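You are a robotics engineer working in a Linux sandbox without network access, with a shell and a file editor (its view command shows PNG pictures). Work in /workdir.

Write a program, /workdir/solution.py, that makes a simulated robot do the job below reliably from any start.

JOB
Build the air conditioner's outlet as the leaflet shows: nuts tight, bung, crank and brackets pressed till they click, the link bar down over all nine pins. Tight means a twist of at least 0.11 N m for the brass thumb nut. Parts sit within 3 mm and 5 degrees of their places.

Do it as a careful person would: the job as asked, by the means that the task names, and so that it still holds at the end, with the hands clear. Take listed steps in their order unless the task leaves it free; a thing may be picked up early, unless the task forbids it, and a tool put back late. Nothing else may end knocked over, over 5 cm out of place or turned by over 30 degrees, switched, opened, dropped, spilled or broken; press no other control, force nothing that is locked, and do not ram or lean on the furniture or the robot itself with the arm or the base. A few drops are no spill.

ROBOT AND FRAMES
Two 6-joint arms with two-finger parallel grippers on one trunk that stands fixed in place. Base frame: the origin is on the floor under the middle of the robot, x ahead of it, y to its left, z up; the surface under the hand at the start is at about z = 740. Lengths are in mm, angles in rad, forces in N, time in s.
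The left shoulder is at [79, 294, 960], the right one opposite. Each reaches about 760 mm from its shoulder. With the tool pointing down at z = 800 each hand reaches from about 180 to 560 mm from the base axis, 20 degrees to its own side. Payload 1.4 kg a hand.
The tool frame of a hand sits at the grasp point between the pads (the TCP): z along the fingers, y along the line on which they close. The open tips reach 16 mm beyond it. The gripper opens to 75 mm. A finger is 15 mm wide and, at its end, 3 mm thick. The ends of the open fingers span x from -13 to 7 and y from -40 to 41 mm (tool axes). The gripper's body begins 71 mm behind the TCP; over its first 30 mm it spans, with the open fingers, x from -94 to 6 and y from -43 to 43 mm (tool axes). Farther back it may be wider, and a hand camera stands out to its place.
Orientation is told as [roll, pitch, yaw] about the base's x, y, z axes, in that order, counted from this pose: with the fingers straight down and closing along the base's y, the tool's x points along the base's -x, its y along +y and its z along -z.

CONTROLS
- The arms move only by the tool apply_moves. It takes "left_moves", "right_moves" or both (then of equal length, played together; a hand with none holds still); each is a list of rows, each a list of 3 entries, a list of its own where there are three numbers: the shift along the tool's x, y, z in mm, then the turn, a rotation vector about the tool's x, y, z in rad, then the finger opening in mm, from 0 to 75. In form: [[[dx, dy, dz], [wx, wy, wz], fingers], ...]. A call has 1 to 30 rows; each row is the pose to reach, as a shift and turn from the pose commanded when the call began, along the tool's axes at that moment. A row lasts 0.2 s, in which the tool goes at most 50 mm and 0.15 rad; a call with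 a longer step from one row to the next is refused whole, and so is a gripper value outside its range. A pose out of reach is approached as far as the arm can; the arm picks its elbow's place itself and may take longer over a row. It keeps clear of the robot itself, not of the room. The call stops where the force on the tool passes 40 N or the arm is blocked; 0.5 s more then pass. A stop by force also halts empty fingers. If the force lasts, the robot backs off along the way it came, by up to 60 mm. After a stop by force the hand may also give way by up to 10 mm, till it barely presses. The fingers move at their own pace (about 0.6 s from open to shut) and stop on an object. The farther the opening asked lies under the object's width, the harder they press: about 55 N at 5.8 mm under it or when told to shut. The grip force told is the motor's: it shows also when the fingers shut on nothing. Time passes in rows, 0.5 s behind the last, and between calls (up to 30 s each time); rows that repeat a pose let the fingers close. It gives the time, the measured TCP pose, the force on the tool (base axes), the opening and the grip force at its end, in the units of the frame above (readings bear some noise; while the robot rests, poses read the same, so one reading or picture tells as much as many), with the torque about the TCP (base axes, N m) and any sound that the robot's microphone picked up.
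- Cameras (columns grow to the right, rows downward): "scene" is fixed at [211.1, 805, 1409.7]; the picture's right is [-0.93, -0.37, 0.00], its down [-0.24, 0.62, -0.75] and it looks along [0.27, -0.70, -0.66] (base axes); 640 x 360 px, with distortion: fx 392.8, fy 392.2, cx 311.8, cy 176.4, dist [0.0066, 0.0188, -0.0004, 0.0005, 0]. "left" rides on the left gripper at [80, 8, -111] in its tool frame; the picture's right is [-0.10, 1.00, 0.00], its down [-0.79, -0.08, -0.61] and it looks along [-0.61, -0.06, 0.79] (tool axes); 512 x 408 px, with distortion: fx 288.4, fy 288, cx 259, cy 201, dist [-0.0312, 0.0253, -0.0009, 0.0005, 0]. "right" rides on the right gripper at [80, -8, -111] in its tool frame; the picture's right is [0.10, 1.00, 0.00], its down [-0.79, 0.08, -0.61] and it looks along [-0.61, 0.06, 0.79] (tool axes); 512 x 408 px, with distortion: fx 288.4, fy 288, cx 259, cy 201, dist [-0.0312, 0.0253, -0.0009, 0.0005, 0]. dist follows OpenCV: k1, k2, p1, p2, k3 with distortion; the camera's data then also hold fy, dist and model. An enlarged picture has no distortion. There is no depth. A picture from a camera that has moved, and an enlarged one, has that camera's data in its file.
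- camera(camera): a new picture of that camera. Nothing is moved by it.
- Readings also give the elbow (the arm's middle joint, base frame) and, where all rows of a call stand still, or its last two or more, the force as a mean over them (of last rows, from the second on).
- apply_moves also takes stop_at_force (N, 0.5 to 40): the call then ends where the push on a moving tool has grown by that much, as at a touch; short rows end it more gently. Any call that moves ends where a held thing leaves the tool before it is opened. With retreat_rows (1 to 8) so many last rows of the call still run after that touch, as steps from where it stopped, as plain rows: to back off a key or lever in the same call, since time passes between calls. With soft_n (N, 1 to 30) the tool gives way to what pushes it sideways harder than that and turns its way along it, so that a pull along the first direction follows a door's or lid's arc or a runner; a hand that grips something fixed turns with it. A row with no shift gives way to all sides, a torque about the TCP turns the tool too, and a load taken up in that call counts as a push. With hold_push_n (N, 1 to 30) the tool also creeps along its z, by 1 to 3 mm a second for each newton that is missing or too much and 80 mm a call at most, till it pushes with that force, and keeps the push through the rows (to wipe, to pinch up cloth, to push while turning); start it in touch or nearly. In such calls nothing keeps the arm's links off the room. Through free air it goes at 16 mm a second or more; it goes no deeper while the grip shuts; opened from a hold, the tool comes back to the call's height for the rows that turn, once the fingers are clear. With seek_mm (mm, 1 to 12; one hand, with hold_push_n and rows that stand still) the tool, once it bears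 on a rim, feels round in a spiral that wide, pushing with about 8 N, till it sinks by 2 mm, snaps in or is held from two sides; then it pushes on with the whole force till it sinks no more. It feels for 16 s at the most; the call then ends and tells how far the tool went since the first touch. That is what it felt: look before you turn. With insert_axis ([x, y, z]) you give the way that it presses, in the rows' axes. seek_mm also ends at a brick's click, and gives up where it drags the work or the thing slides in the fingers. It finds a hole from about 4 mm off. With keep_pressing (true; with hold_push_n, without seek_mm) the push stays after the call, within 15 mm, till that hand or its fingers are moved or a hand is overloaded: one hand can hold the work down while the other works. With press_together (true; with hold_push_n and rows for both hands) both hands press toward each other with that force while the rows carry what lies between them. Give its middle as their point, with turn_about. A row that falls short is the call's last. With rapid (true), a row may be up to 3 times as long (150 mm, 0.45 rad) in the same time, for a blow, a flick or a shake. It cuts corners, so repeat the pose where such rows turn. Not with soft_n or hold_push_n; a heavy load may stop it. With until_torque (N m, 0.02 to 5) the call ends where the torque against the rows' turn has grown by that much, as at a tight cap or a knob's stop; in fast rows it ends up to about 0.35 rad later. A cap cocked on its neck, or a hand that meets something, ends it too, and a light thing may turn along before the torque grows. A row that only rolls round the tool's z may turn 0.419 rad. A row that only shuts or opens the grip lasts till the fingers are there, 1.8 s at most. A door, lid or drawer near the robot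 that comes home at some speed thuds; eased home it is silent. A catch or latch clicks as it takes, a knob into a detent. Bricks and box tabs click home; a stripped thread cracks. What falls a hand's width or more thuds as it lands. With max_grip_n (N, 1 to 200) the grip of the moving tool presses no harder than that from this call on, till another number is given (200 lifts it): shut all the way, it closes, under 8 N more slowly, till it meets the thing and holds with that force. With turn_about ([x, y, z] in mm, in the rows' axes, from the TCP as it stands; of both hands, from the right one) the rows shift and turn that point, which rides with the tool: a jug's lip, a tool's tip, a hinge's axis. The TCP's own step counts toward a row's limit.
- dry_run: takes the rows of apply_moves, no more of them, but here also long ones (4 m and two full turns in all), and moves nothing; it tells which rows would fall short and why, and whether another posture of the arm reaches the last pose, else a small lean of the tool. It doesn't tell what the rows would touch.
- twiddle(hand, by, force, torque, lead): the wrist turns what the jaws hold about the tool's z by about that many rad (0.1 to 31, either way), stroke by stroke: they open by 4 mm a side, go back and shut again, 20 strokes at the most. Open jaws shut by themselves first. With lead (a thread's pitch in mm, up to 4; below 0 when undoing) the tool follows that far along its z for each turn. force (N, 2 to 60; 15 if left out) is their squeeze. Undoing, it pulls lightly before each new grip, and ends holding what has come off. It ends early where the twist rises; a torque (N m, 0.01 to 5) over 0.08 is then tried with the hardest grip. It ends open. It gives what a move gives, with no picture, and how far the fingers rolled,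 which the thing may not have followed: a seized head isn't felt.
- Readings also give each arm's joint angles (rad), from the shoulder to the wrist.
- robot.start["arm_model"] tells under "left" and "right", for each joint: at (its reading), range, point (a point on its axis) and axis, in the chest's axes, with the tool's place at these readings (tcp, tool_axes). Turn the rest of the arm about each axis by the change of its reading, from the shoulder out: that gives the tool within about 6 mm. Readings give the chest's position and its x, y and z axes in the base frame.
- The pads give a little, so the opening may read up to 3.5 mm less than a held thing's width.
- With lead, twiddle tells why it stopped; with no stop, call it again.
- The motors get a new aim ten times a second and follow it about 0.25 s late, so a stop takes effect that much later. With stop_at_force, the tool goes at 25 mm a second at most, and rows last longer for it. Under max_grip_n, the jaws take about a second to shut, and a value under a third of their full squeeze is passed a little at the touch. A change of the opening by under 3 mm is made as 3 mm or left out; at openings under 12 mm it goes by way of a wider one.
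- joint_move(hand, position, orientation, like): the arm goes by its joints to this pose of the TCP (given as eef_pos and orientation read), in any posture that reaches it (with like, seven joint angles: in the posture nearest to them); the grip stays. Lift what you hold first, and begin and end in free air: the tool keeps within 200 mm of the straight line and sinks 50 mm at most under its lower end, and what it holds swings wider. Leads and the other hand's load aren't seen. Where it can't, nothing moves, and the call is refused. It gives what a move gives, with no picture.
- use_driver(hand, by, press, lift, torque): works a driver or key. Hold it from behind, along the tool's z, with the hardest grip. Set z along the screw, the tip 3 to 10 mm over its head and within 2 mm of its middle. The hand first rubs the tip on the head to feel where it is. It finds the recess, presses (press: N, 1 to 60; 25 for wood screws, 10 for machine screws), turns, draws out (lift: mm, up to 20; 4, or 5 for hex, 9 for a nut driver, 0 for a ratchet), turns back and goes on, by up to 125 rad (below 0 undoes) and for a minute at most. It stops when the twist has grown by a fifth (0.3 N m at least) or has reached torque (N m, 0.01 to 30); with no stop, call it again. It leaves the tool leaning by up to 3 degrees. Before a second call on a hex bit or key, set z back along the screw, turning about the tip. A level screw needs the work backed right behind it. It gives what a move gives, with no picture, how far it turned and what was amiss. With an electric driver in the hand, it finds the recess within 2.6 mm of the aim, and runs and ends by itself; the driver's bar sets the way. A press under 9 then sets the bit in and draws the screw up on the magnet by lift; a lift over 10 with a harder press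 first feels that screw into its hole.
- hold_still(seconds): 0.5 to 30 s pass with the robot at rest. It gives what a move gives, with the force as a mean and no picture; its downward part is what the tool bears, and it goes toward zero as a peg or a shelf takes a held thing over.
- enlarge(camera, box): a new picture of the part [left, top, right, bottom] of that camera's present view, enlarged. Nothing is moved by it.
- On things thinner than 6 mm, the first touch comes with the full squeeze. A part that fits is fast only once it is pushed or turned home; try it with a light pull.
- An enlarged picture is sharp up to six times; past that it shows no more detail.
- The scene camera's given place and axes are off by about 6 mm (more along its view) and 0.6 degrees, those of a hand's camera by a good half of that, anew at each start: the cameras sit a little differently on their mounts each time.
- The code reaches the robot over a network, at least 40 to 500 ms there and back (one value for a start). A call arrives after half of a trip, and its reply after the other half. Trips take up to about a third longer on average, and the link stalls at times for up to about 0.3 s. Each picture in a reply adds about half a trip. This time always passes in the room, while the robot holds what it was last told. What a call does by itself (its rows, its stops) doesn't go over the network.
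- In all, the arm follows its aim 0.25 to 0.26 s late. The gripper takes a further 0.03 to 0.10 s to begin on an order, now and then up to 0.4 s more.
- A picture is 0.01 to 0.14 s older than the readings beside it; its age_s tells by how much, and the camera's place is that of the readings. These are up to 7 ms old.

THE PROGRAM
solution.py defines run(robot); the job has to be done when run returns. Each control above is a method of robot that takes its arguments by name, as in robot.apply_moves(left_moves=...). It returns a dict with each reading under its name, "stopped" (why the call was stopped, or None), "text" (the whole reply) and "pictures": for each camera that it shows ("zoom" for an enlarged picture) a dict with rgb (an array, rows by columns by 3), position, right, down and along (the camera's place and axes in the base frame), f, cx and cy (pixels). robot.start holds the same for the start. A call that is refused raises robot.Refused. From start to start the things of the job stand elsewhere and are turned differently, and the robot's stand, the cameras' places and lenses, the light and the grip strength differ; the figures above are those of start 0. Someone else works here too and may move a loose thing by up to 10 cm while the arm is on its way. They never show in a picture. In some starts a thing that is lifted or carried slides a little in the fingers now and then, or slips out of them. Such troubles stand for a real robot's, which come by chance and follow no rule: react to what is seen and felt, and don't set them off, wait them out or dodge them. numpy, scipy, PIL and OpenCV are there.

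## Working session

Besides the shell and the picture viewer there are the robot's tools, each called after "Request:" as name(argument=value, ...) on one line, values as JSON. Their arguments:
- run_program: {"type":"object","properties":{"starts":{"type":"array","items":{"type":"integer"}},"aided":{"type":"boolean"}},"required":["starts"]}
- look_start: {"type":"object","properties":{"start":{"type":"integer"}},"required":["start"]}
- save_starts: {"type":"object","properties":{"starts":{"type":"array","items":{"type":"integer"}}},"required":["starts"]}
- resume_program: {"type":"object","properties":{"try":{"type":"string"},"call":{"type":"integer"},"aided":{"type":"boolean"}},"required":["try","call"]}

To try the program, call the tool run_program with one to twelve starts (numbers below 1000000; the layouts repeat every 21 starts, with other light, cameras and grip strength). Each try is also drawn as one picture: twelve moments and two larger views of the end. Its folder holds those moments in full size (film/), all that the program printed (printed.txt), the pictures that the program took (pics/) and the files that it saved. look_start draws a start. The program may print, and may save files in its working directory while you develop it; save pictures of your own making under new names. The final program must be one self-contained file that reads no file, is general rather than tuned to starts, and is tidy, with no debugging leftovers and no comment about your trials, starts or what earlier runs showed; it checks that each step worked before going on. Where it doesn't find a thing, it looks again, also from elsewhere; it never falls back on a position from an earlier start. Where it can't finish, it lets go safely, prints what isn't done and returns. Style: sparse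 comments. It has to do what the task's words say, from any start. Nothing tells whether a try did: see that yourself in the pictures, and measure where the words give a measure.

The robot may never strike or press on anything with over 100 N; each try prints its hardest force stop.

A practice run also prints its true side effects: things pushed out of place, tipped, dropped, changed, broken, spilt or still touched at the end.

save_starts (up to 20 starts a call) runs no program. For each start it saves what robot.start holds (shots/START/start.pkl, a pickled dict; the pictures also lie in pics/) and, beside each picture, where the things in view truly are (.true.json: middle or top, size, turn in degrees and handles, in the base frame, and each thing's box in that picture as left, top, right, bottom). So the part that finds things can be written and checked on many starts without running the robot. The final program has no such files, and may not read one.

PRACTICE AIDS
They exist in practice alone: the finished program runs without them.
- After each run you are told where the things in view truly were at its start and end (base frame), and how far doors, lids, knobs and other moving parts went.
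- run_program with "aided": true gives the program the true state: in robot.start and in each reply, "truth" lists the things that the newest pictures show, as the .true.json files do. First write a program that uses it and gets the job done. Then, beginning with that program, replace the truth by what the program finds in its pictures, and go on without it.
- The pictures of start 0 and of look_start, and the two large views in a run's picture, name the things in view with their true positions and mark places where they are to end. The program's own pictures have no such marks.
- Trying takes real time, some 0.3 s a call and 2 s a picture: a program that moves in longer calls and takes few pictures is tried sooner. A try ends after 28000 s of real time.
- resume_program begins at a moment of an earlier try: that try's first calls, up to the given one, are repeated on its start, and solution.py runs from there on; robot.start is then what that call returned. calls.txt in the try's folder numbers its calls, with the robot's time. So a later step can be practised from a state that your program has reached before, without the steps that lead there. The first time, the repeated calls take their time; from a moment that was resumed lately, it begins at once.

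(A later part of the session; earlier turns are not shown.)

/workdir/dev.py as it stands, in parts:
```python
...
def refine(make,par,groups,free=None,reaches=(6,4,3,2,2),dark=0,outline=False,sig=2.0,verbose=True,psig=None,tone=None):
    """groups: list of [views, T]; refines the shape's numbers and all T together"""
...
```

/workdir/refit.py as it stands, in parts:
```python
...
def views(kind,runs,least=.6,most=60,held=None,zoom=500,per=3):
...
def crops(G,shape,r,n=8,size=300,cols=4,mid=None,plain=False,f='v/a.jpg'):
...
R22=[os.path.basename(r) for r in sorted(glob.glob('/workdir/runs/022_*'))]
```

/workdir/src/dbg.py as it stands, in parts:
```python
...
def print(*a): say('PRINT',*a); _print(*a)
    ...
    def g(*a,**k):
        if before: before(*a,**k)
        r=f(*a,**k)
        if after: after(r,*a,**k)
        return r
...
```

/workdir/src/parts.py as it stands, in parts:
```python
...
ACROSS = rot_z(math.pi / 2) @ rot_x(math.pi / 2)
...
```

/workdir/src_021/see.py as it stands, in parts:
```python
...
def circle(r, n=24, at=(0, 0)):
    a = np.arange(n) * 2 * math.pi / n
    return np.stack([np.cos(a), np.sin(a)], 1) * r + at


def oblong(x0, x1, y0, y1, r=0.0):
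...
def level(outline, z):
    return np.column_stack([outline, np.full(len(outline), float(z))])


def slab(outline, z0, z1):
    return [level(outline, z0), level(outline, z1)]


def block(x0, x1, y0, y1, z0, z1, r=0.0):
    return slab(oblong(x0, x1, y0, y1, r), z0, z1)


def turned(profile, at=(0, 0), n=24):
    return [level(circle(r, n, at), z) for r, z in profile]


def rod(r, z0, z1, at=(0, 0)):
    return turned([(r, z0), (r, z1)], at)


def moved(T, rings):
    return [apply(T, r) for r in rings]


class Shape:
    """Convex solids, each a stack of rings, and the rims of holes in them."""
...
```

View /workdir/v/a.jpg

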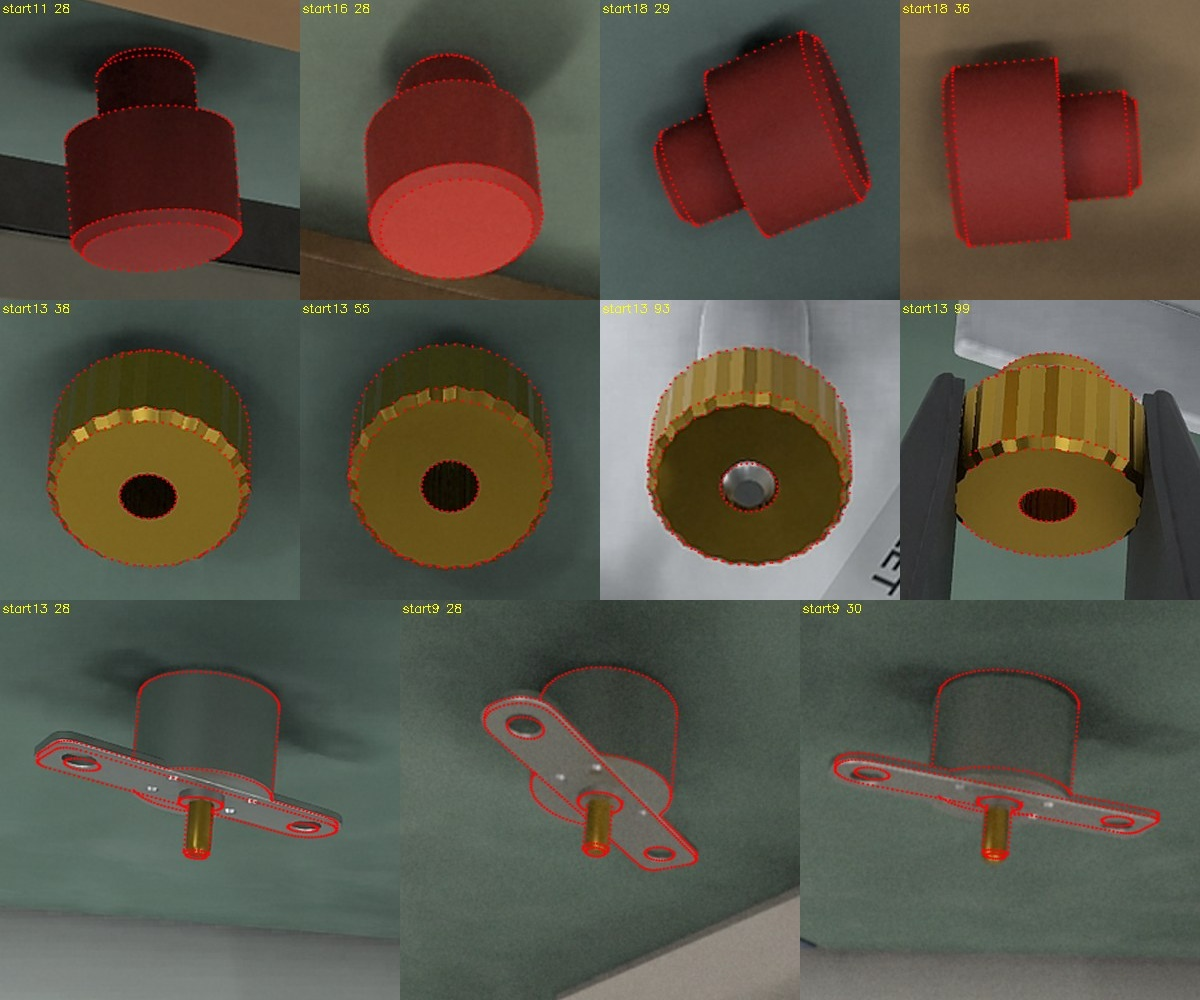

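```bash
cd /workdir && python - <<'P'
from refit import *
def mot(R=14.1,z0=17.6,z1=19.4,w=6.9,ra=6,rb=3,r2=4.4,z2=20.5,rs=2.5,z3=30.4,r3=1.9,h=31,rh=3.3,zc=18.2):
    a,b=oblong(-33,33,-w,w,ra),oblong(-33,33,-w,w,rb); plate=np.vstack([a[:5],b[5:15],a[15:]])
    return Shape([rod(R,0,zc),slab(plate,z0,z1),rod(r2,z1,z2),turned([(rs,z2),(rs,z3),(r3,h)])],[level(circle(rh,16,(x,0)),z1) for x in(-26,26)],step=1)
GM=views('motor',R22,.45,zoom=400); print(len(GM))
pm=refine(mot,dict(R=14.1,z0=17.6,z1=19.4,w=6.9,ra=6,rb=3,r2=4.4,z2=20.5,rs=2.5,z3=30.4,r3=1.9,h=31,rh=3.3,zc=18.2),GM,reaches=(8,6,4,4,3,2,2),sig=1)
def van(r0=2.6,z0=1.3,r1=3.73,R=9,z1=10,z2=12,t=1.16,ya=21.4,zt=55.7,yb=-24.85,rb=4.6,zb=51.7,rp=2.18,zp=64.1,rt=.5):
    blade=np.array([[ya,12.2],[ya,zt],[1.9,zt],[yb+2.05,43.7],[yb,39.5],[yb,19.2],[yb+4.95,12.2]])
    return Shape([turned([(r0,0),(r1,z0),(r1,z1)]),rod(R,z1,z2),moved(ACROSS,slab(blade,-t,t)),rod(rb,zb,zt+.1,(0,17)),turned([(rp,zt+.1),(rp,zp),(rt,67)],(0,17))],step=1.2)
GV=views('vane',R22,.6); print(len(GV)); pv=refine(van,dict(r0=2.6,z0=1.3,r1=3.73,R=9,z1=10,z2=12,t=1.16,ya=21.4,zt=55.7,yb=-24.85,rb=4.6,zb=51.7,rp=2.18,zp=64.1,rt=.5),GV,reaches=(4,3,2,2),dark=1,sig=.5)
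def pbl(W=51.5,h=15,r=3,a=5.5,m=14.6,mx=46,sx=10.5,sy=4.5,x=115,y=25,pr=2.3,ph=25):
    holes=[circle(a,16,(-x,y)),circle(m,24,(mx,0))]+[oblong(x-sx,x+sx,k-sy,k+sy) for k in(-y,y)]
    return Shape([block(-150,150,-W,W,0,h,r),rod(pr,h,ph,(-x,-y))],[level(o,h) for o in holes],step=3)
GP=views('parts block',R22,.6,zoom=200); print(len(GP)); pp=refine(pbl,dict(W=51.5,h=15,r=3,a=5.5,m=14.6,mx=46,sx=10.5,sy=4.5,x=115,y=25,pr=2.3,ph=25),GP,reaches=(6,4,3,2,2))
crops(GM[::2],mot(**pm),40,3,400,3,f='v/b1.jpg'); crops([g for g in GP if g[0][0].f[0]>400],pbl(**pp),50,3,400,3,(115,0,15),f='v/b2.jpg')
cv2.imwrite('v/a.jpg',np.vstack([cv2.imread('v/b%d.jpg'%i) for i in(1,2)]))
P
python - <<'P'
import re
for l in open('/workdir/v/tplan.txt').read().split('\n')[5:]:
    w=re.findall(r'\S*FAIL\([^)]*\)|\S+ NONE',l); 
    if l: print(l.split()[:2],len(re.findall(r'[lr]\d+/\d+',l)),' '.join(x.replace(',','') for x in w))
P
```

```text
6
med res 0.27 R=14.08(0.04) z0=18.21(0.06) z1=18.23(0.06) w=7.09(0.03) ra=6.09(0.10) rb=3.30(0.31) r2=4.40(0.05) z2=20.18(0.08) rs=2.39(0.02) z3=29.80(0.12) r3=1.60(0.64) h=30.22(0.18) rh=3.01(0.04) zc=18.19(0.07)
16
med res 0.15 r0=2.60(0.50) z0=1.21(0.25) r1=3.88(0.14) R=9.03(0.03) z1=9.78(0.09) z2=11.83(0.07) t=1.24(0.01) ya=21.30(0.05) zt=55.57(0.10) yb=-24.84(0.11) rb=4.58(0.03) zb=52.48(0.14) rp=2.16(0.03) zp=64.07(0.16) rt=0.46(0.11)
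12
med res 0.09 W=51.99(0.12) h=14.85(0.11) r=2.53(0.45) a=5.53(0.08) m=14.78(0.06) mx=44.89(0.21) sx=10.57(0.13) sy=4.54(0.08) x=114.91(0.11) y=24.98(0.09) pr=2.41(0.12) ph=25.28(0.54)
['4', '43s'] 19 bra:FAIL(@[658.-440.746.]) lou:FAIL(place@[416.-75.758.])
['5', '33s'] 19 vane NONE
['6', '28s'] 22 
['7', '36s'] 19 cra:FAIL(pick@[605.-376.751.]) bra:FAIL(@[332.-347.746.])
['8', '17s'] 19 
['9', '38s'] 20 
['10', '38s'] 20 nut:FAIL(pick@[226.-405.740.])Traceback (most recent call last):
  File "<stdin>", line 15, in <module>
  File "/workdir/refit.py", line 29, in crops
    ims+=[ims[0]*0]*(-len(ims)%cols); cv2.imwrite(f,np.vstack([np.hstack(ims[i:i+cols]) for i in range(0,len(ims),cols)]),[cv2.IMWRITE_JPEG_QUALITY,88])
          ~~~^^^
IndexError: list index out of range
```

View /workdir/v/a.jpg

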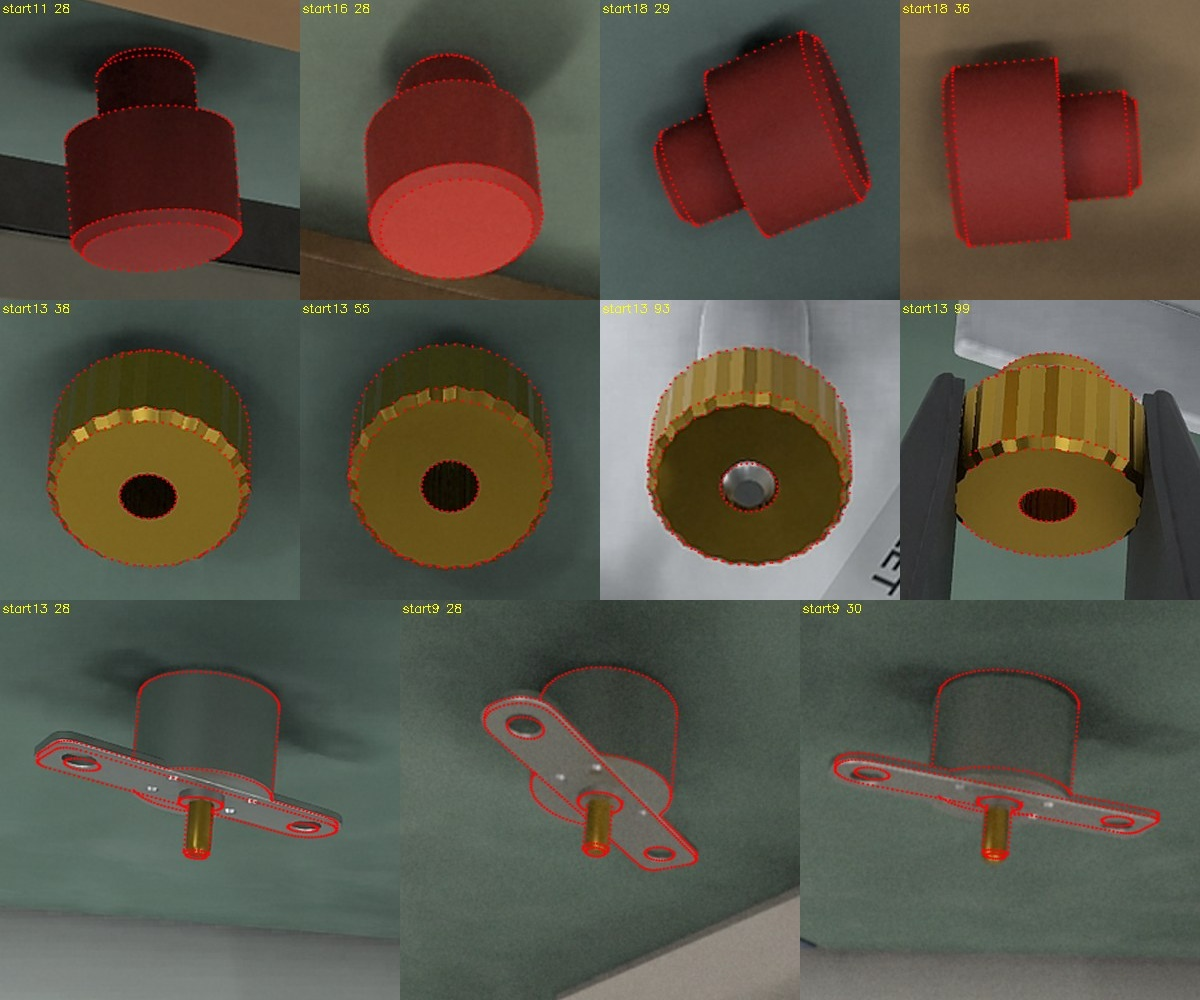

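```bash
cd /workdir && ls && wc -l src/*.py && cat v/tplan.txt | tail -60
```

```text
build.sh
cal.py
cal1.pkl
cal2.py
cal3.py
cal4.py
cover.py
dev.py
finger.pkl
lastpics.py
m_base.py
m_base2.py
m_finger.py
m_finger2.py
m_more.py
m_more2.py
m_more3.py
m_parts.py
mk.sh
mock.py
mont.py
obs.pkl
off.py
pics
refit.py
runs
shots
solution.py
src
src_021
start0
t_a4.py
t_belief.py
t_col.py
t_plan.py
t_prior.py
t_prior2.py
t_prior3.py
t_scene.py
t_why.py
truth.py
v
   166 src/arm.py
   216 src/belief.py
    76 src/dbg.py
    59 src/e1.py
   457 src/job.py
   167 src/kin.py
   179 src/parts.py
   397 src/plan.py
   371 src/scene.py
   316 src/see.py
    29 src/x0.py
    24 src/x1.py
    18 src/x10.py
    53 src/x11.py
    17 src/x2.py
    37 src/x3.py
    17 src/x4.py
    24 src/x5.py
    15 src/x6.py
    24 src/x7.py
    22 src/x8.py
    41 src/x9.py
    46 src/xl.py
    73 src/xs.py
  2844 total
2.5643885135650635 1156 {'bung': 120, 'nut': 120, 'motor': 2892, 'crank': 4216, 'bracket': 2980, 'vane': 1066, 'link bar': 492, 'louvre': 2055}
0 46s bun:r40/40 mot:r0/0 nut:r0/0 nut:r30/30 cra:FAIL(@[,437.,-322.,,746.]) van:l10/10 van:l10/10 van:l10/10 van:l10/10 van:l40/40p van:l50/50p van:l10/10p van:l45/45p,l20/20 lin:l15/15 bra:r30/30,l0/0,l60/30 bra:r20/20,r40/50 lou:l5/5
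1 22s bun:r40/40 mot:r10/10 nut:r0/0 nut:r0/0 cra:r6/6,r50/40 van:l10/10 van:l10/10 van:l10/10 van:l10/10 van:l20/20 van:l0/0p van:l10/10p van:l10/10p lin:l0/0 bra:r50/40,l50/50 bra:r45/45,r10/10 lou:l10/10
2 50s bun:FAIL(place@[,371.,-389.,,740.]) mot:r0/0,r45/45 nut:r45/45 nut:r45/45 cra:FAIL(@[,462.,-424.,,747.]) van:l50/50 van:l45/45 van:l45/45 van:l40/40 van:r50/50 van:l60/60p,r50/50 van:l0/0,r60/60 van:l0/0,l60/60 lin:FAIL(place@[447.,,32.,758.]) bra:FAIL(pick@[,773.,-267.,,746.]) bra:FAIL(@[,531.,-408.,,746.]) lou:FAIL(place@[519.,,20.,758.])
3 24s bun:r40/40 mot:r45/45 nut:r10/10 nut:r0/0 cra:r0/0,r50/40 van:l30/30 van:l30/30 van:l30/30p van:l30/30p van:l60/60p van:l50/50p,r30/30 van:l45/45p,l40/40 van:l0/0,r30/30 lin:r30/30p bra:FAIL(pick@[,764.,-384.,,746.]) bra:r0/0,r60/30 lou:r15/15
4 43s bun:r10/10 mot:r30/30,l0/0 nut:r30/30 nut:r40/40 cra:r0/0,r15/51,r50/40 van:r10/10 van:r0/0p van:r30/30 van:r30/30p van:l20/20 van:l20/20p van:r45/45p van:l60/60,r30/30 lin:r0/0 bra:r20/20 bra:FAIL(@[,658.,-440.,,746.]) lou:FAIL(place@[416.,-75.,758.])
5 33s bun:l10/10 mot:r10/10 nut:r0/0 nut:r0/0 cra:r50/40 van:l10/10 van:l10/10 van:l10/10 van:l10/10 van:l20/20 van:l10/10p van:l10/10 vane NONE lin:l20/20 bra:l30/30,l40/50 bra:r10/10,r45/45,r10/10 lou:l5/5
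6 28s bun:r20/20 mot:r40/40 nut:r0/0 nut:r0/0 cra:r10/10,r15/51,r50/40 van:l20/20 van:l10/10 van:l0/0p van:l0/0p van:r40/40 van:l40/40p van:l30/30p van:l20/20,l20/20 lin:r25/25 bra:r30/30,l60/30 bra:r0/0,r40/50 lou:r5/5
7 36s bun:r40/40 mot:r0/0 nut:r20/20 nut:r40/40 cra:FAIL(pick@[,605.,-376.,,751.]) van:l30/30 van:l30/30 van:l20/20 van:l10/10p van:l45/45,r30/30 van:l50/50p,r30/30p van:l45/45p van:l20/20,r30/30 lin:l35/35 bra:FAIL(@[,332.,-347.,,746.]) bra:r10/10,r40/50 lou:r0/0
8 17s bun:r30/30 mot:r10/10 nut:r0/0 nut:r30/30 cra:r0/0,r50/40 van:l10/10 van:l10/10 van:l10/10 van:l20/20 van:r0/0p van:r30/30p van:l30/30p van:l10/10p lin:l10/10 bra:l0/0,l40/50 bra:r30/60 lou:r10/10
9 38s bun:l20/20 mot:r40/40 nut:r10/10 nut:r40/40 cra:r50/40 van:l10/10 van:l10/10 van:l10/10 van:l10/10 van:l20/20 van:l30/30 van:l0/0p van:l45/45p lin:l10/10 bra:l30/30,l60/30 bra:r0/0,r45/45,r10/10 lou:l5/5
10 38s bun:r10/10 mot:r0/0 nut:r0/0 nut:FAIL(pick@[,226.,-405.,,740.]) cra:r0/0,r50/40 van:l10/10 van:l10/10 van:l10/10 van:l10/10 van:r0/0p van:l30/30 van:l30/30p van:l10/10p lin:r5/5 bra:r30/30,r50/40,r30/30 bra:r20/20,r40/50 lou:r10/10
```

```bash
cd /workdir && cat src/job.py
```

```text
# ---------------------------------------------------------------- the job

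PARKED = ((220, 500, 990), 30)
FINGER_VIEWS = (((420, 100, 900), -10, 10), ((400, 200, 900), -30, 10), ((440, 40, 900), -20, 20))
SURVEY = (((400, 150, 980), -10, 10), ((480, 40, 1000), -50, 20, 20), ((450, 250, 1000), -60, 10, 10),
          ((400, 170, 990), -80, -10, 10), ((310, 240, 990), -40), ((215, 200, 980), -90),
          ((420, 440, 1010), -80, -20, 10), ((460, 390, 990), 110, -10, -10), ((370, 320, 980), 120, 0, -10),
          ((215, 330, 980), 90))
CLICKING = (BUNG, CRANK, BRACKET)
SNAP_TRAVEL = {BUNG: 4.5, CRANK: 3.0, BRACKET: 3.0}
NUDGES = ((0, 0), (0, 0), (0.7, 0), (-0.7, 0), (0, 0.7), (0, -0.7), (0, 0), (0.9, 0.9), (-0.9, -0.9), (0.9, -0.9), (-0.9, 0.9))
SWIRL = np.vstack([circle(1.2, 8), np.zeros((3, 2))])
AXES = np.vstack([np.eye(3), -np.eye(3)])
Task = collections.namedtuple('Task', 'kind seat entry')
TASKS = [Task(kind, seat, entry) for kind, seats, entry in STEPS for seat in seats]


class Trouble(Exception):
    """Something didn't go as it was meant to."""


def mirrored(hand, p, yaw, pitch=0, roll=0):
    s = SIDE[hand]
    return aimed((p[0], p[1] * s, p[2]), yaw * s, pitch, roll * s)


def surroundings(kind, T, margin):
    box = np.stack(np.meshgrid(*zip(kind.low - margin, kind.high + margin)), -1).reshape(-1, 3)
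    return apply(T, box)


def misfit(kind, T, goal):
    """How far the part's foot lies beside its goal and over it, each at worst."""
    foot = level(oblong(kind.low[0], kind.high[0], kind.low[1], kind.high[1]) * (1 if kind in (BAR, LOUVRE) else 0.5), 0)
    d = apply(T, foot) - apply(goal, foot)
    return np.hypot(d[:, 0], d[:, 1]).max(), d[:, 2].max()


def in_place(kind, T, seat):
    d = inv(seat) @ T
    yaw = wrap(heading(d) / DEG, kind.turn) if kind.turn else 0
    beside, over = misfit(kind, d, rot_z(heading(d) - yaw * DEG))
    return beside < 2.7 and over < 2.5 + LEFT_AT[NUT] * (kind is NUT) and abs(yaw) < 4 and tilt(d) < 4.5 * DEG


class Job:
    def __init__(self, robot):
        self.belief = Belief(robot.start)
        self.scene = Scene(self.belief)
        self.planner = Planner(self.scene)
        self.arms = {hand: Arm(robot, hand, self.belief) for hand in SIDE}
        self.busy = sorted(SIDE, key=lambda hand: abs(self.arms[hand].read[1, 3]))

    # ------------------------------------------------------------ getting about

    def use(self, hand):
        """That arm, with the other one out of its way."""
        for other in [h for h in self.busy if h != hand]:
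            self.travel(self.arms[other], mirrored(other, *PARKED), 75)
            self.busy.remove(other)
        self.busy = [hand] * (hand is not None)
        return self.arms.get(hand)

    def travel(self, arm, T, opening=None):
        for _ in range(3):
            way = self.planner.way(arm, T, opening or 0)
            if arm.swing(way[:-1]) and arm.swing(way[-1:], 4, opening):
                return arm.trim()
            if arm.held:
                self.check_load(arm)
        raise Trouble('the arm was stopped on its way')

    def go(self, arm, T, step, stir=0, **how):
        if not arm.line(T, step, stir, **how):
            if arm.held:
                self.check_load(arm)
            raise Trouble('the arm was stopped')

    def hover(self, arm, T, step=6, **how):
        self.go(arm, T, step, 6, **how)
        if arm.force[2] < 4:
            arm.trim()

    def hit(self, arm, T):
        """Brings the tool to T, and rather a little too low than too high."""
        lower = 0.0
        for _ in range(4):
            miss = (arm.pose() - T)[:3, 3]
            if np.hypot(*miss[:2]) < 0.9 and -1.5 < miss[2] < 0.4 + lower / 2:
                return
            lower = np.clip(lower + 0.6 * miss[2], 0, 1.5)
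            self.go(arm, raised(T, -lower), 2, 5)

    # ------------------------------------------------------------ looking

    def calibrate(self, arm):
        for view in FINGER_VIEWS:
            self.travel(arm, mirrored(arm.hand, *view), 75)
            views = [arm.look()] + [arm.look(apply(arm.pose(), [(0, y, 4)]), 4) for y in (-38, 38)]
            if self.belief.match_fingers(arm.hand, views):
                return
        raise Trouble('the fingers do not show in their camera')

    def survey(self, first=False):
        views = []
        for hand in sorted(SIDE, key=lambda h: h not in self.busy):
            arm = self.use(hand)
            if first:
                self.calibrate(arm)
            for view in SURVEY:
                self.travel(arm, mirrored(hand, *view), 75)
                views.append(arm.look())
        self.scene.study(views)
        if self.scene.base is None:
            raise Trouble('the base was not found')

    def approach(self, hand, p, which=0):
        """Brings a camera, if it can be that hand's, close to p."""
        for hand in sorted(SIDE, key=lambda h: h != hand):
            Ts = self.planner.vantages(hand, p)
            if len(Ts):
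                arm = self.use(hand)
                self.travel(arm, Ts[min(which * 7, len(Ts) - 1)], 75)
                return arm
        raise Trouble('no camera gets near enough')

    def sight(self, arm, board):
        """Makes sure of where the base or a block lies, which a touch or a passer-by may have moved."""
        view = arm.look()
        for spread in ((1.5, 1.5, 0, 0, 0, 0.5), (8, 8, 0, 0, 0, 3)):
            self.belief.loosen(board, spread)
            if self.scene.see(view, board, 0.65).good:
                return
        for view in SURVEY[:4]:
            self.travel(arm, mirrored(arm.hand, *view))
            view = arm.look()
            if self.scene.find_large(board.kind, [view], 0.6) and self.scene.see(view, board, 0.65).good:
                break
        raise Trouble('the %s does not lie as it did' % board.kind.name)

    def inspect(self, thing, hand):
        """Makes sure where and how a loose part lies."""
        kind = thing.kind
        for which in range(2):
            arm = self.approach(hand, thing.middle(), which)
            view = arm.look()
            self.scene.review(view)
            if thing not in self.scene.things:
                break
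            if kind in SMALL:
                view = arm.look(thing.middle() + (kind.radius + 18) * AXES, 4)
            if thing.lodged or kind not in SMALL:
                self.belief.loosen(thing, (3, 3, 1, 1, 1, 4) if kind in SMALL else (4, 4, 1, 0.5, 0.3, 1))
                if self.scene.see(view, thing, 0.7).good:
                    return
            if kind in SMALL and self.scene.examine(view, thing):
                return
        self.scene.mistaken.append((kind, thing.middle()))
        self.scene.forget(thing)
        raise Trouble('the %s is not where it seemed to be' % kind.name)

    def search(self, kind, near):
        """Looks for a missing part, first around the given places."""
        for p in near:
            if not self.scene.loose(kind):
                view = self.approach(nearest_hand(p), p, 3).look()
                self.scene.review(view)
                if kind not in SMALL:
                    self.scene.find_large(kind, [view], 0.7)
        if not self.scene.loose(kind):
            self.survey()

    def check_load(self, arm, view=None):
        """Sees how the part sits in the fingers now."""
        thing = arm.held
        view = view or arm.look(surroundings(thing.kind, arm.pose() @ thing.T, 8))
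        for spread in ((0.15, 0.05, 0.15, 0.1, 0.4, 0.1), (3, 0.3, 3, 1, 8, 1)):
            self.belief.loosen(thing, spread, np.zeros(3))
            found = self.scene.see(view, thing, 0.6)
            if found.good:
                return
        if abs(arm.width - arm.grip_width) > 0.8 or found.score < 0.35:
            raise Trouble('the %s has left the fingers' % thing.kind.name)

    def read_seat(self, arm, thing, guess):
        """Where the part sits on the base as this camera sees it, or None if it doesn't show there."""
        base, kind = self.scene.base, thing.kind
        self.sight(arm, base)
        view = arm.look(surroundings(kind, base.T @ guess, 16), 4)
        self.scene.see(view, base, 0.6)
        spread = (1.5, 1.5, 3, 1.5, 1.5, 4 if kind.turn else 0.1) if kind in SMALL else (1.5, 1.5, 3, 2, 0.8, 0.4)
        self.belief.put(thing, base.T @ guess, spread, base.T, base)
        return inv(base.T) @ thing.T if self.scene.see(view, thing, 0.65).good else None

    def measure(self, hand, thing, guess):
        p = apply(self.scene.base.T @ guess, thing.kind.middle)
        for which in range(-1 if hand in self.busy and self.arms[hand].sees(p) else 0, 2):
            sits = self.read_seat(self.arms[hand] if which < 0 else self.approach(hand, p, which), thing, guess)
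            if sits is not None:
                return sits

    # ------------------------------------------------------------ picking and placing

    def pick(self, arm, thing, leg):
        kind, grip = thing.kind, thing.T @ leg.G
        opening = self.planner.opening(thing, grip, leg.first_clear)
        clear = apply(thing.T, kind.shape.corners)[:, 2].max() - apply(grip, CLOUD)[:, 2].min() + 5
        self.travel(arm, raised(grip, clear + 25), min(leg.width + 40, 75))
        for rise in (clear, 0):
            found = self.scene.see(arm.look(surroundings(kind, thing.T, 15), 4), thing)
            if found.shown and not found.good:
                raise Trouble('the %s does not lie as it did' % kind.name)
            if rise:
                self.hover(arm, raised(thing.T @ leg.G, rise), 12, opening=opening)
        self.go(arm, thing.T @ leg.G, 5, 6)
        self.scene.see(arm.look(surroundings(kind, thing.T, 8)), thing)
        self.hit(arm, thing.T @ leg.G)
        self.belief.reframe(thing, arm.hand, arm.q, arm.pose(), True)
        arm.held, thing.lodged = thing, False
        arm.fingers(0, max_grip_n=200)
        arm.grip_width = arm.width
        centre = apply(thing.T, leg.centre)
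        thing.T = shift(y=-centre[1]) @ thing.T
        self.belief.loosen(thing, (0.4, 0.2, 0.4, 1, 2, 1.5), centre)
        if not -3.6 < arm.width - leg.width < 1.5:
            raise Trouble('the fingers did not close on the %s' % kind.name)
        start = arm.pose()
        self.go(arm, raised(start, 14), 3.5)
        self.go(arm, raised(start, 40), 13, 2)
        self.check_load(arm)

    def release(self, arm, clear):
        thing, T = arm.held, arm.pose()
        self.belief.reframe(thing, arm.hand, arm.q, T, False)
        self.belief.loosen(thing, (1, 1, 2, 2, 2, 2 * bool(thing.kind.turn)))
        arm.held = None
        arm.fingers(self.planner.opening(thing, T, clear), 2)
        arm.line(raised(T, 35), 7, 2)

    def watch(self, arm, anchor, goal):
        """One picture of the held part together with where it is to go."""
        thing = arm.held
        view = arm.look(np.vstack([surroundings(thing.kind, T, 14) for T in (arm.pose() @ thing.T, goal)]), 3.5)
        if anchor:
            self.scene.see(view, anchor, 0.6)
        self.check_load(arm, view)

    def place(self, arm, site, onto):
        """Lowers the held part onto the site, or into it."""
        thing, kind, entry = arm.held, arm.held.kind, site.entry
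        seated = site.anchor is self.scene.base
        last = SNAP_TRAVEL[kind] if seated and kind in CLICKING else LEFT_AT[kind] - 0.7 if seated else 0.3

        def goal(rise=0.0, nudge=(0, 0), roll=0.0):
            return self.planner.world(site) @ shift(*nudge, rise) @ rot_x(roll * DEG) @ onto

        def aim(*how):
            return goal(*how) @ inv(thing.T)

        def is_in():
            with self.belief.trial():
                self.belief.loosen(site.anchor, (2, 2, 3, 1, 1, 1), goal()[:3, 3])
                self.watch(arm, site.anchor, goal())
                return misfit(kind, arm.pose() @ thing.T, goal())[1] < entry - (0.9 if kind is BUNG else 2.2)

        self.travel(arm, raised(aim(), entry + 25))
        if site.anchor:
            self.sight(arm, site.anchor)
        self.watch(arm, site.anchor, goal())
        if not entry:
            self.hover(arm, raised(aim(), 4), 8)
            return arm.line(raised(aim(), -0.7), 1.5, 3)
        for nudge in NUDGES:
            # The louvre's stubs are square: it goes in one edge first, and is slid against that side of the slots.
            start, roll = (np.add(nudge, (0, 1.3)), 8.0) if kind is LOUVRE else (nudge, 0.0)
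            for _ in range(3):
                before = aim(entry + 3, start, roll) @ inv(self.belief.error(arm.hand, arm.q))
                self.hover(arm, aim(entry + 3, start, roll))
                self.watch(arm, site.anchor, goal())
                misfit(kind, arm.pose() @ thing.T, goal(entry + 3, start, roll))
                if gap(before, aim(entry + 3, start, roll) @ inv(self.belief.error(arm.hand, arm.q)))[0] < 1.5:
                    break
            arm.line(aim(entry - 4, start, roll), 1.5, 3)
            if kind is LOUVRE:
                arm.line(aim(entry - 4.5, (0, -2), roll), 0.7)
                arm.line(aim(entry - 7, (0, -0.5), roll / 2), 1, 3)
            done = is_in()
            if not done:
                arm.play([arm.aim(aim(entry - 4.5 - i / 4, xy + nudge, roll / 2)) for i, xy in enumerate(SWIRL)])
                done = is_in()
            if done:
                return arm.line(aim(last), 2, 3)
            self.go(arm, aim(entry + 6), 3, 1)
            self.sight(arm, site.anchor)
        raise Trouble('the %s does not go in' % kind.name)

    def carry(self, thing, leg):
        """One pick and place. A part that can't be placed goes back to where it was."""
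        arm, home = self.use(leg.hand), self.planner.home(thing)
        clear = leg.first_clear
        try:
            self.pick(arm, thing, leg)
            try:
                arm.clicked = False
                self.place(arm, leg.site, leg.onto)
            except Trouble:
                self.check_load(arm)
                self.place(arm, home, np.eye(4))
                raise
            clear, thing.lodged = leg.last_clear, leg.site.entry > 0
            if thing.kind in CLICKING and leg.site.anchor is self.scene.base:
                arm.press((arm.pose() @ thing.T)[:3, 3], 45, SNAP_TRAVEL[thing.kind] + 1)
                thing.fast = arm.clicked
        finally:
            if arm.held:
                self.release(arm, clear)

    # ------------------------------------------------------------ nuts

    def tighten(self, nut, seat):
        base = self.scene.base
        plan = self.planner.stroke(nut, apply(base.T @ seat, (0, 0, 9.8)))
        if plan is None:
            raise Trouble('there is no room to turn the nut')
        hand, pitch, pad, first, last = plan
        arm, height = self.use(hand), (nut.seat - seat)[2, 3]

        def stud():
            return apply(base.T @ seat, (0, 0, 0))[:2]

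        def grip(yaw, at, lower=0.0):
            return aimed((*at, TABLE + seat[2, 3] + height + 9.8 - lower), yaw, pitch) @ pose(-pad)

        def sweep(a, b, step):
            return np.linspace(a, b, math.ceil(abs(a - b) / step) + 1)[1:]

        def sight():
            nonlocal height
            sits = self.read_seat(arm, nut, raised(seat, height))
            self.belief.forget(nut)
            if sits is not None:
                height = (sits - seat)[2, 3]
            nut.seat = raised(seat, height)

        self.travel(arm, raised(grip(first, stud()), 25), NUT_OPENING)
        sight()
        turned = 0.0
        while turned < 3600:
            self.hover(arm, grip(first, stud()), 5)
            sight()
            self.hit(arm, grip(first, stud()))
            arm.fingers(0, max_grip_n=20)
            at = stud()
            free = arm.play([arm.aim(grip(yaw, at, (first - yaw) / 360)) for yaw in sweep(first, last, 7)], until_torque=0.09)
            now = first - wrap(first - heading(arm.pose() @ DOWN) / DEG - 90, 360) - 90
            turned += first - now
            if not free and height < 1.8:
                arm.fingers(0, max_grip_n=200)
                rows = [joints(hand, arm.aim(grip(yaw, at))) for yaw in sweep(now, max(now - 60, last), 2.5)]
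                point = vec(*at, TABLE + seat[2, 3])
                rows = [forward(hand, q + 12 * min(i / 3, 1) * arm.leverage(q, point) * self.belief.flex(hand)) for i, q in enumerate(rows)]
                if rows and not arm.play(rows, until_torque=0.2):
                    arm.fingers(NUT_OPENING, 2, max_grip_n=200)
                    arm.line(raised(arm.pose(), 30), 8, 2)
                    sight()
                    nut.fast = True
                    return
                now = max(now - 60, last)
            height -= (first - now) / 360
            arm.fingers(NUT_OPENING)
            arm.play([arm.aim(grip(yaw, stud())) for yaw in sweep(now, first, 8)])
        raise Trouble('the nut does not come tight')

    # ------------------------------------------------------------ steps

    def occupant(self, task):
        return next((t for t in self.scene.all(task.kind) if t.seat is not None and gap(t.seat, task.seat)[0] < 12), None)

    def done(self, task):
        thing = self.occupant(task)
        return thing is not None and (thing.fast or task.kind not in CLICKING + (NUT,))

    def target(self, task):
        """The task's seat; the crank's follows the motor, which has some play on its studs."""
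        motor = self.occupant(TASKS[1])
        if task.kind is CRANK and motor:
            self.settle(nearest_hand(motor.middle()), motor, motor.seat, motor.seat)
            return shift(*motor.seat[:2, 3], task.seat[2, 3])
        return task.seat

    def settle(self, hand, thing, guess, seat):
        """Measures a part on the base, and counts it as fitted or as loose."""
        sits = self.measure(hand, thing, guess)
        thing.seat = sits if sits is not None and in_place(thing.kind, sits, seat) else None
        if thing.seat is None and (thing.fast or thing.kind is MOTOR and any(n.fast for n in self.scene.all(NUT))):
            thing.seat = guess if sits is None else sits
        if thing.seat is None:
            raise Trouble('the %s does not sit in its place' % thing.kind.name)
        self.belief.forget(thing)

    def choose(self, kind, goal):
        """The loose part that is easiest to bring there, and a hand to look at it."""
        options = []
        for thing in self.scene.loose(kind):
            leg = self.planner.leg(thing, goal, detours=False)
            far = gap(thing.T, self.planner.world(goal))[0]
            options.append(((leg.cost if leg else 50) + far / 500, thing, leg.hand if leg else nearest_hand(thing.middle())))
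        return min(options, key=lambda o: o[0])[1:]

    def fit(self, task):
        kind, thing, near = task.kind, None, []
        goal = Site(self.target(task), self.scene.base, task.entry, 0)
        spare = [t.seat for t in TASKS if t.kind is kind and t is not task and not self.occupant(t)]
        for _ in range(5):
            try:
                if kind is NUT and self.occupant(task):
                    self.tighten(self.occupant(task), task.seat)
                if self.done(task):
                    return True
                if thing not in self.scene.things:
                    self.search(kind, near)
                    if not self.scene.loose(kind):
                        break
                    thing, hand = self.choose(kind, goal)
                near = [thing.middle()]
                self.inspect(thing, hand)
                leg = self.planner.leg(thing, goal, spare)
                if leg is None:
                    raise Trouble('no grip reaches the %s and its place' % kind.name)
                hand = leg.hand
                try:
                    self.carry(thing, leg)
                finally:
                    near.insert(0, vec(*thing.middle()[:2], TABLE))
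                if leg.site is goal:
                    self.settle(hand, thing, raised(goal.T @ leg.onto, LEFT_AT[NUT] * (kind is NUT)), task.seat)
                    if kind in CLICKING and not thing.fast:
                        thing.seat = None
                        self.belief.put(thing, thing.T, (1, 1, 1, 1, 1, 1), on=self.scene.base)
                        raise Trouble('the %s has not clicked' % kind.name)
            except Trouble as trouble:
                print('again:', trouble)
        return self.done(task)

    def run(self):
        self.use(None)
        self.survey(True)
        for task in TASKS:
            if not self.fit(task):
                print('not done:', task.kind.name)
        self.use(None)


def run(robot):
    Job(robot).run()
```

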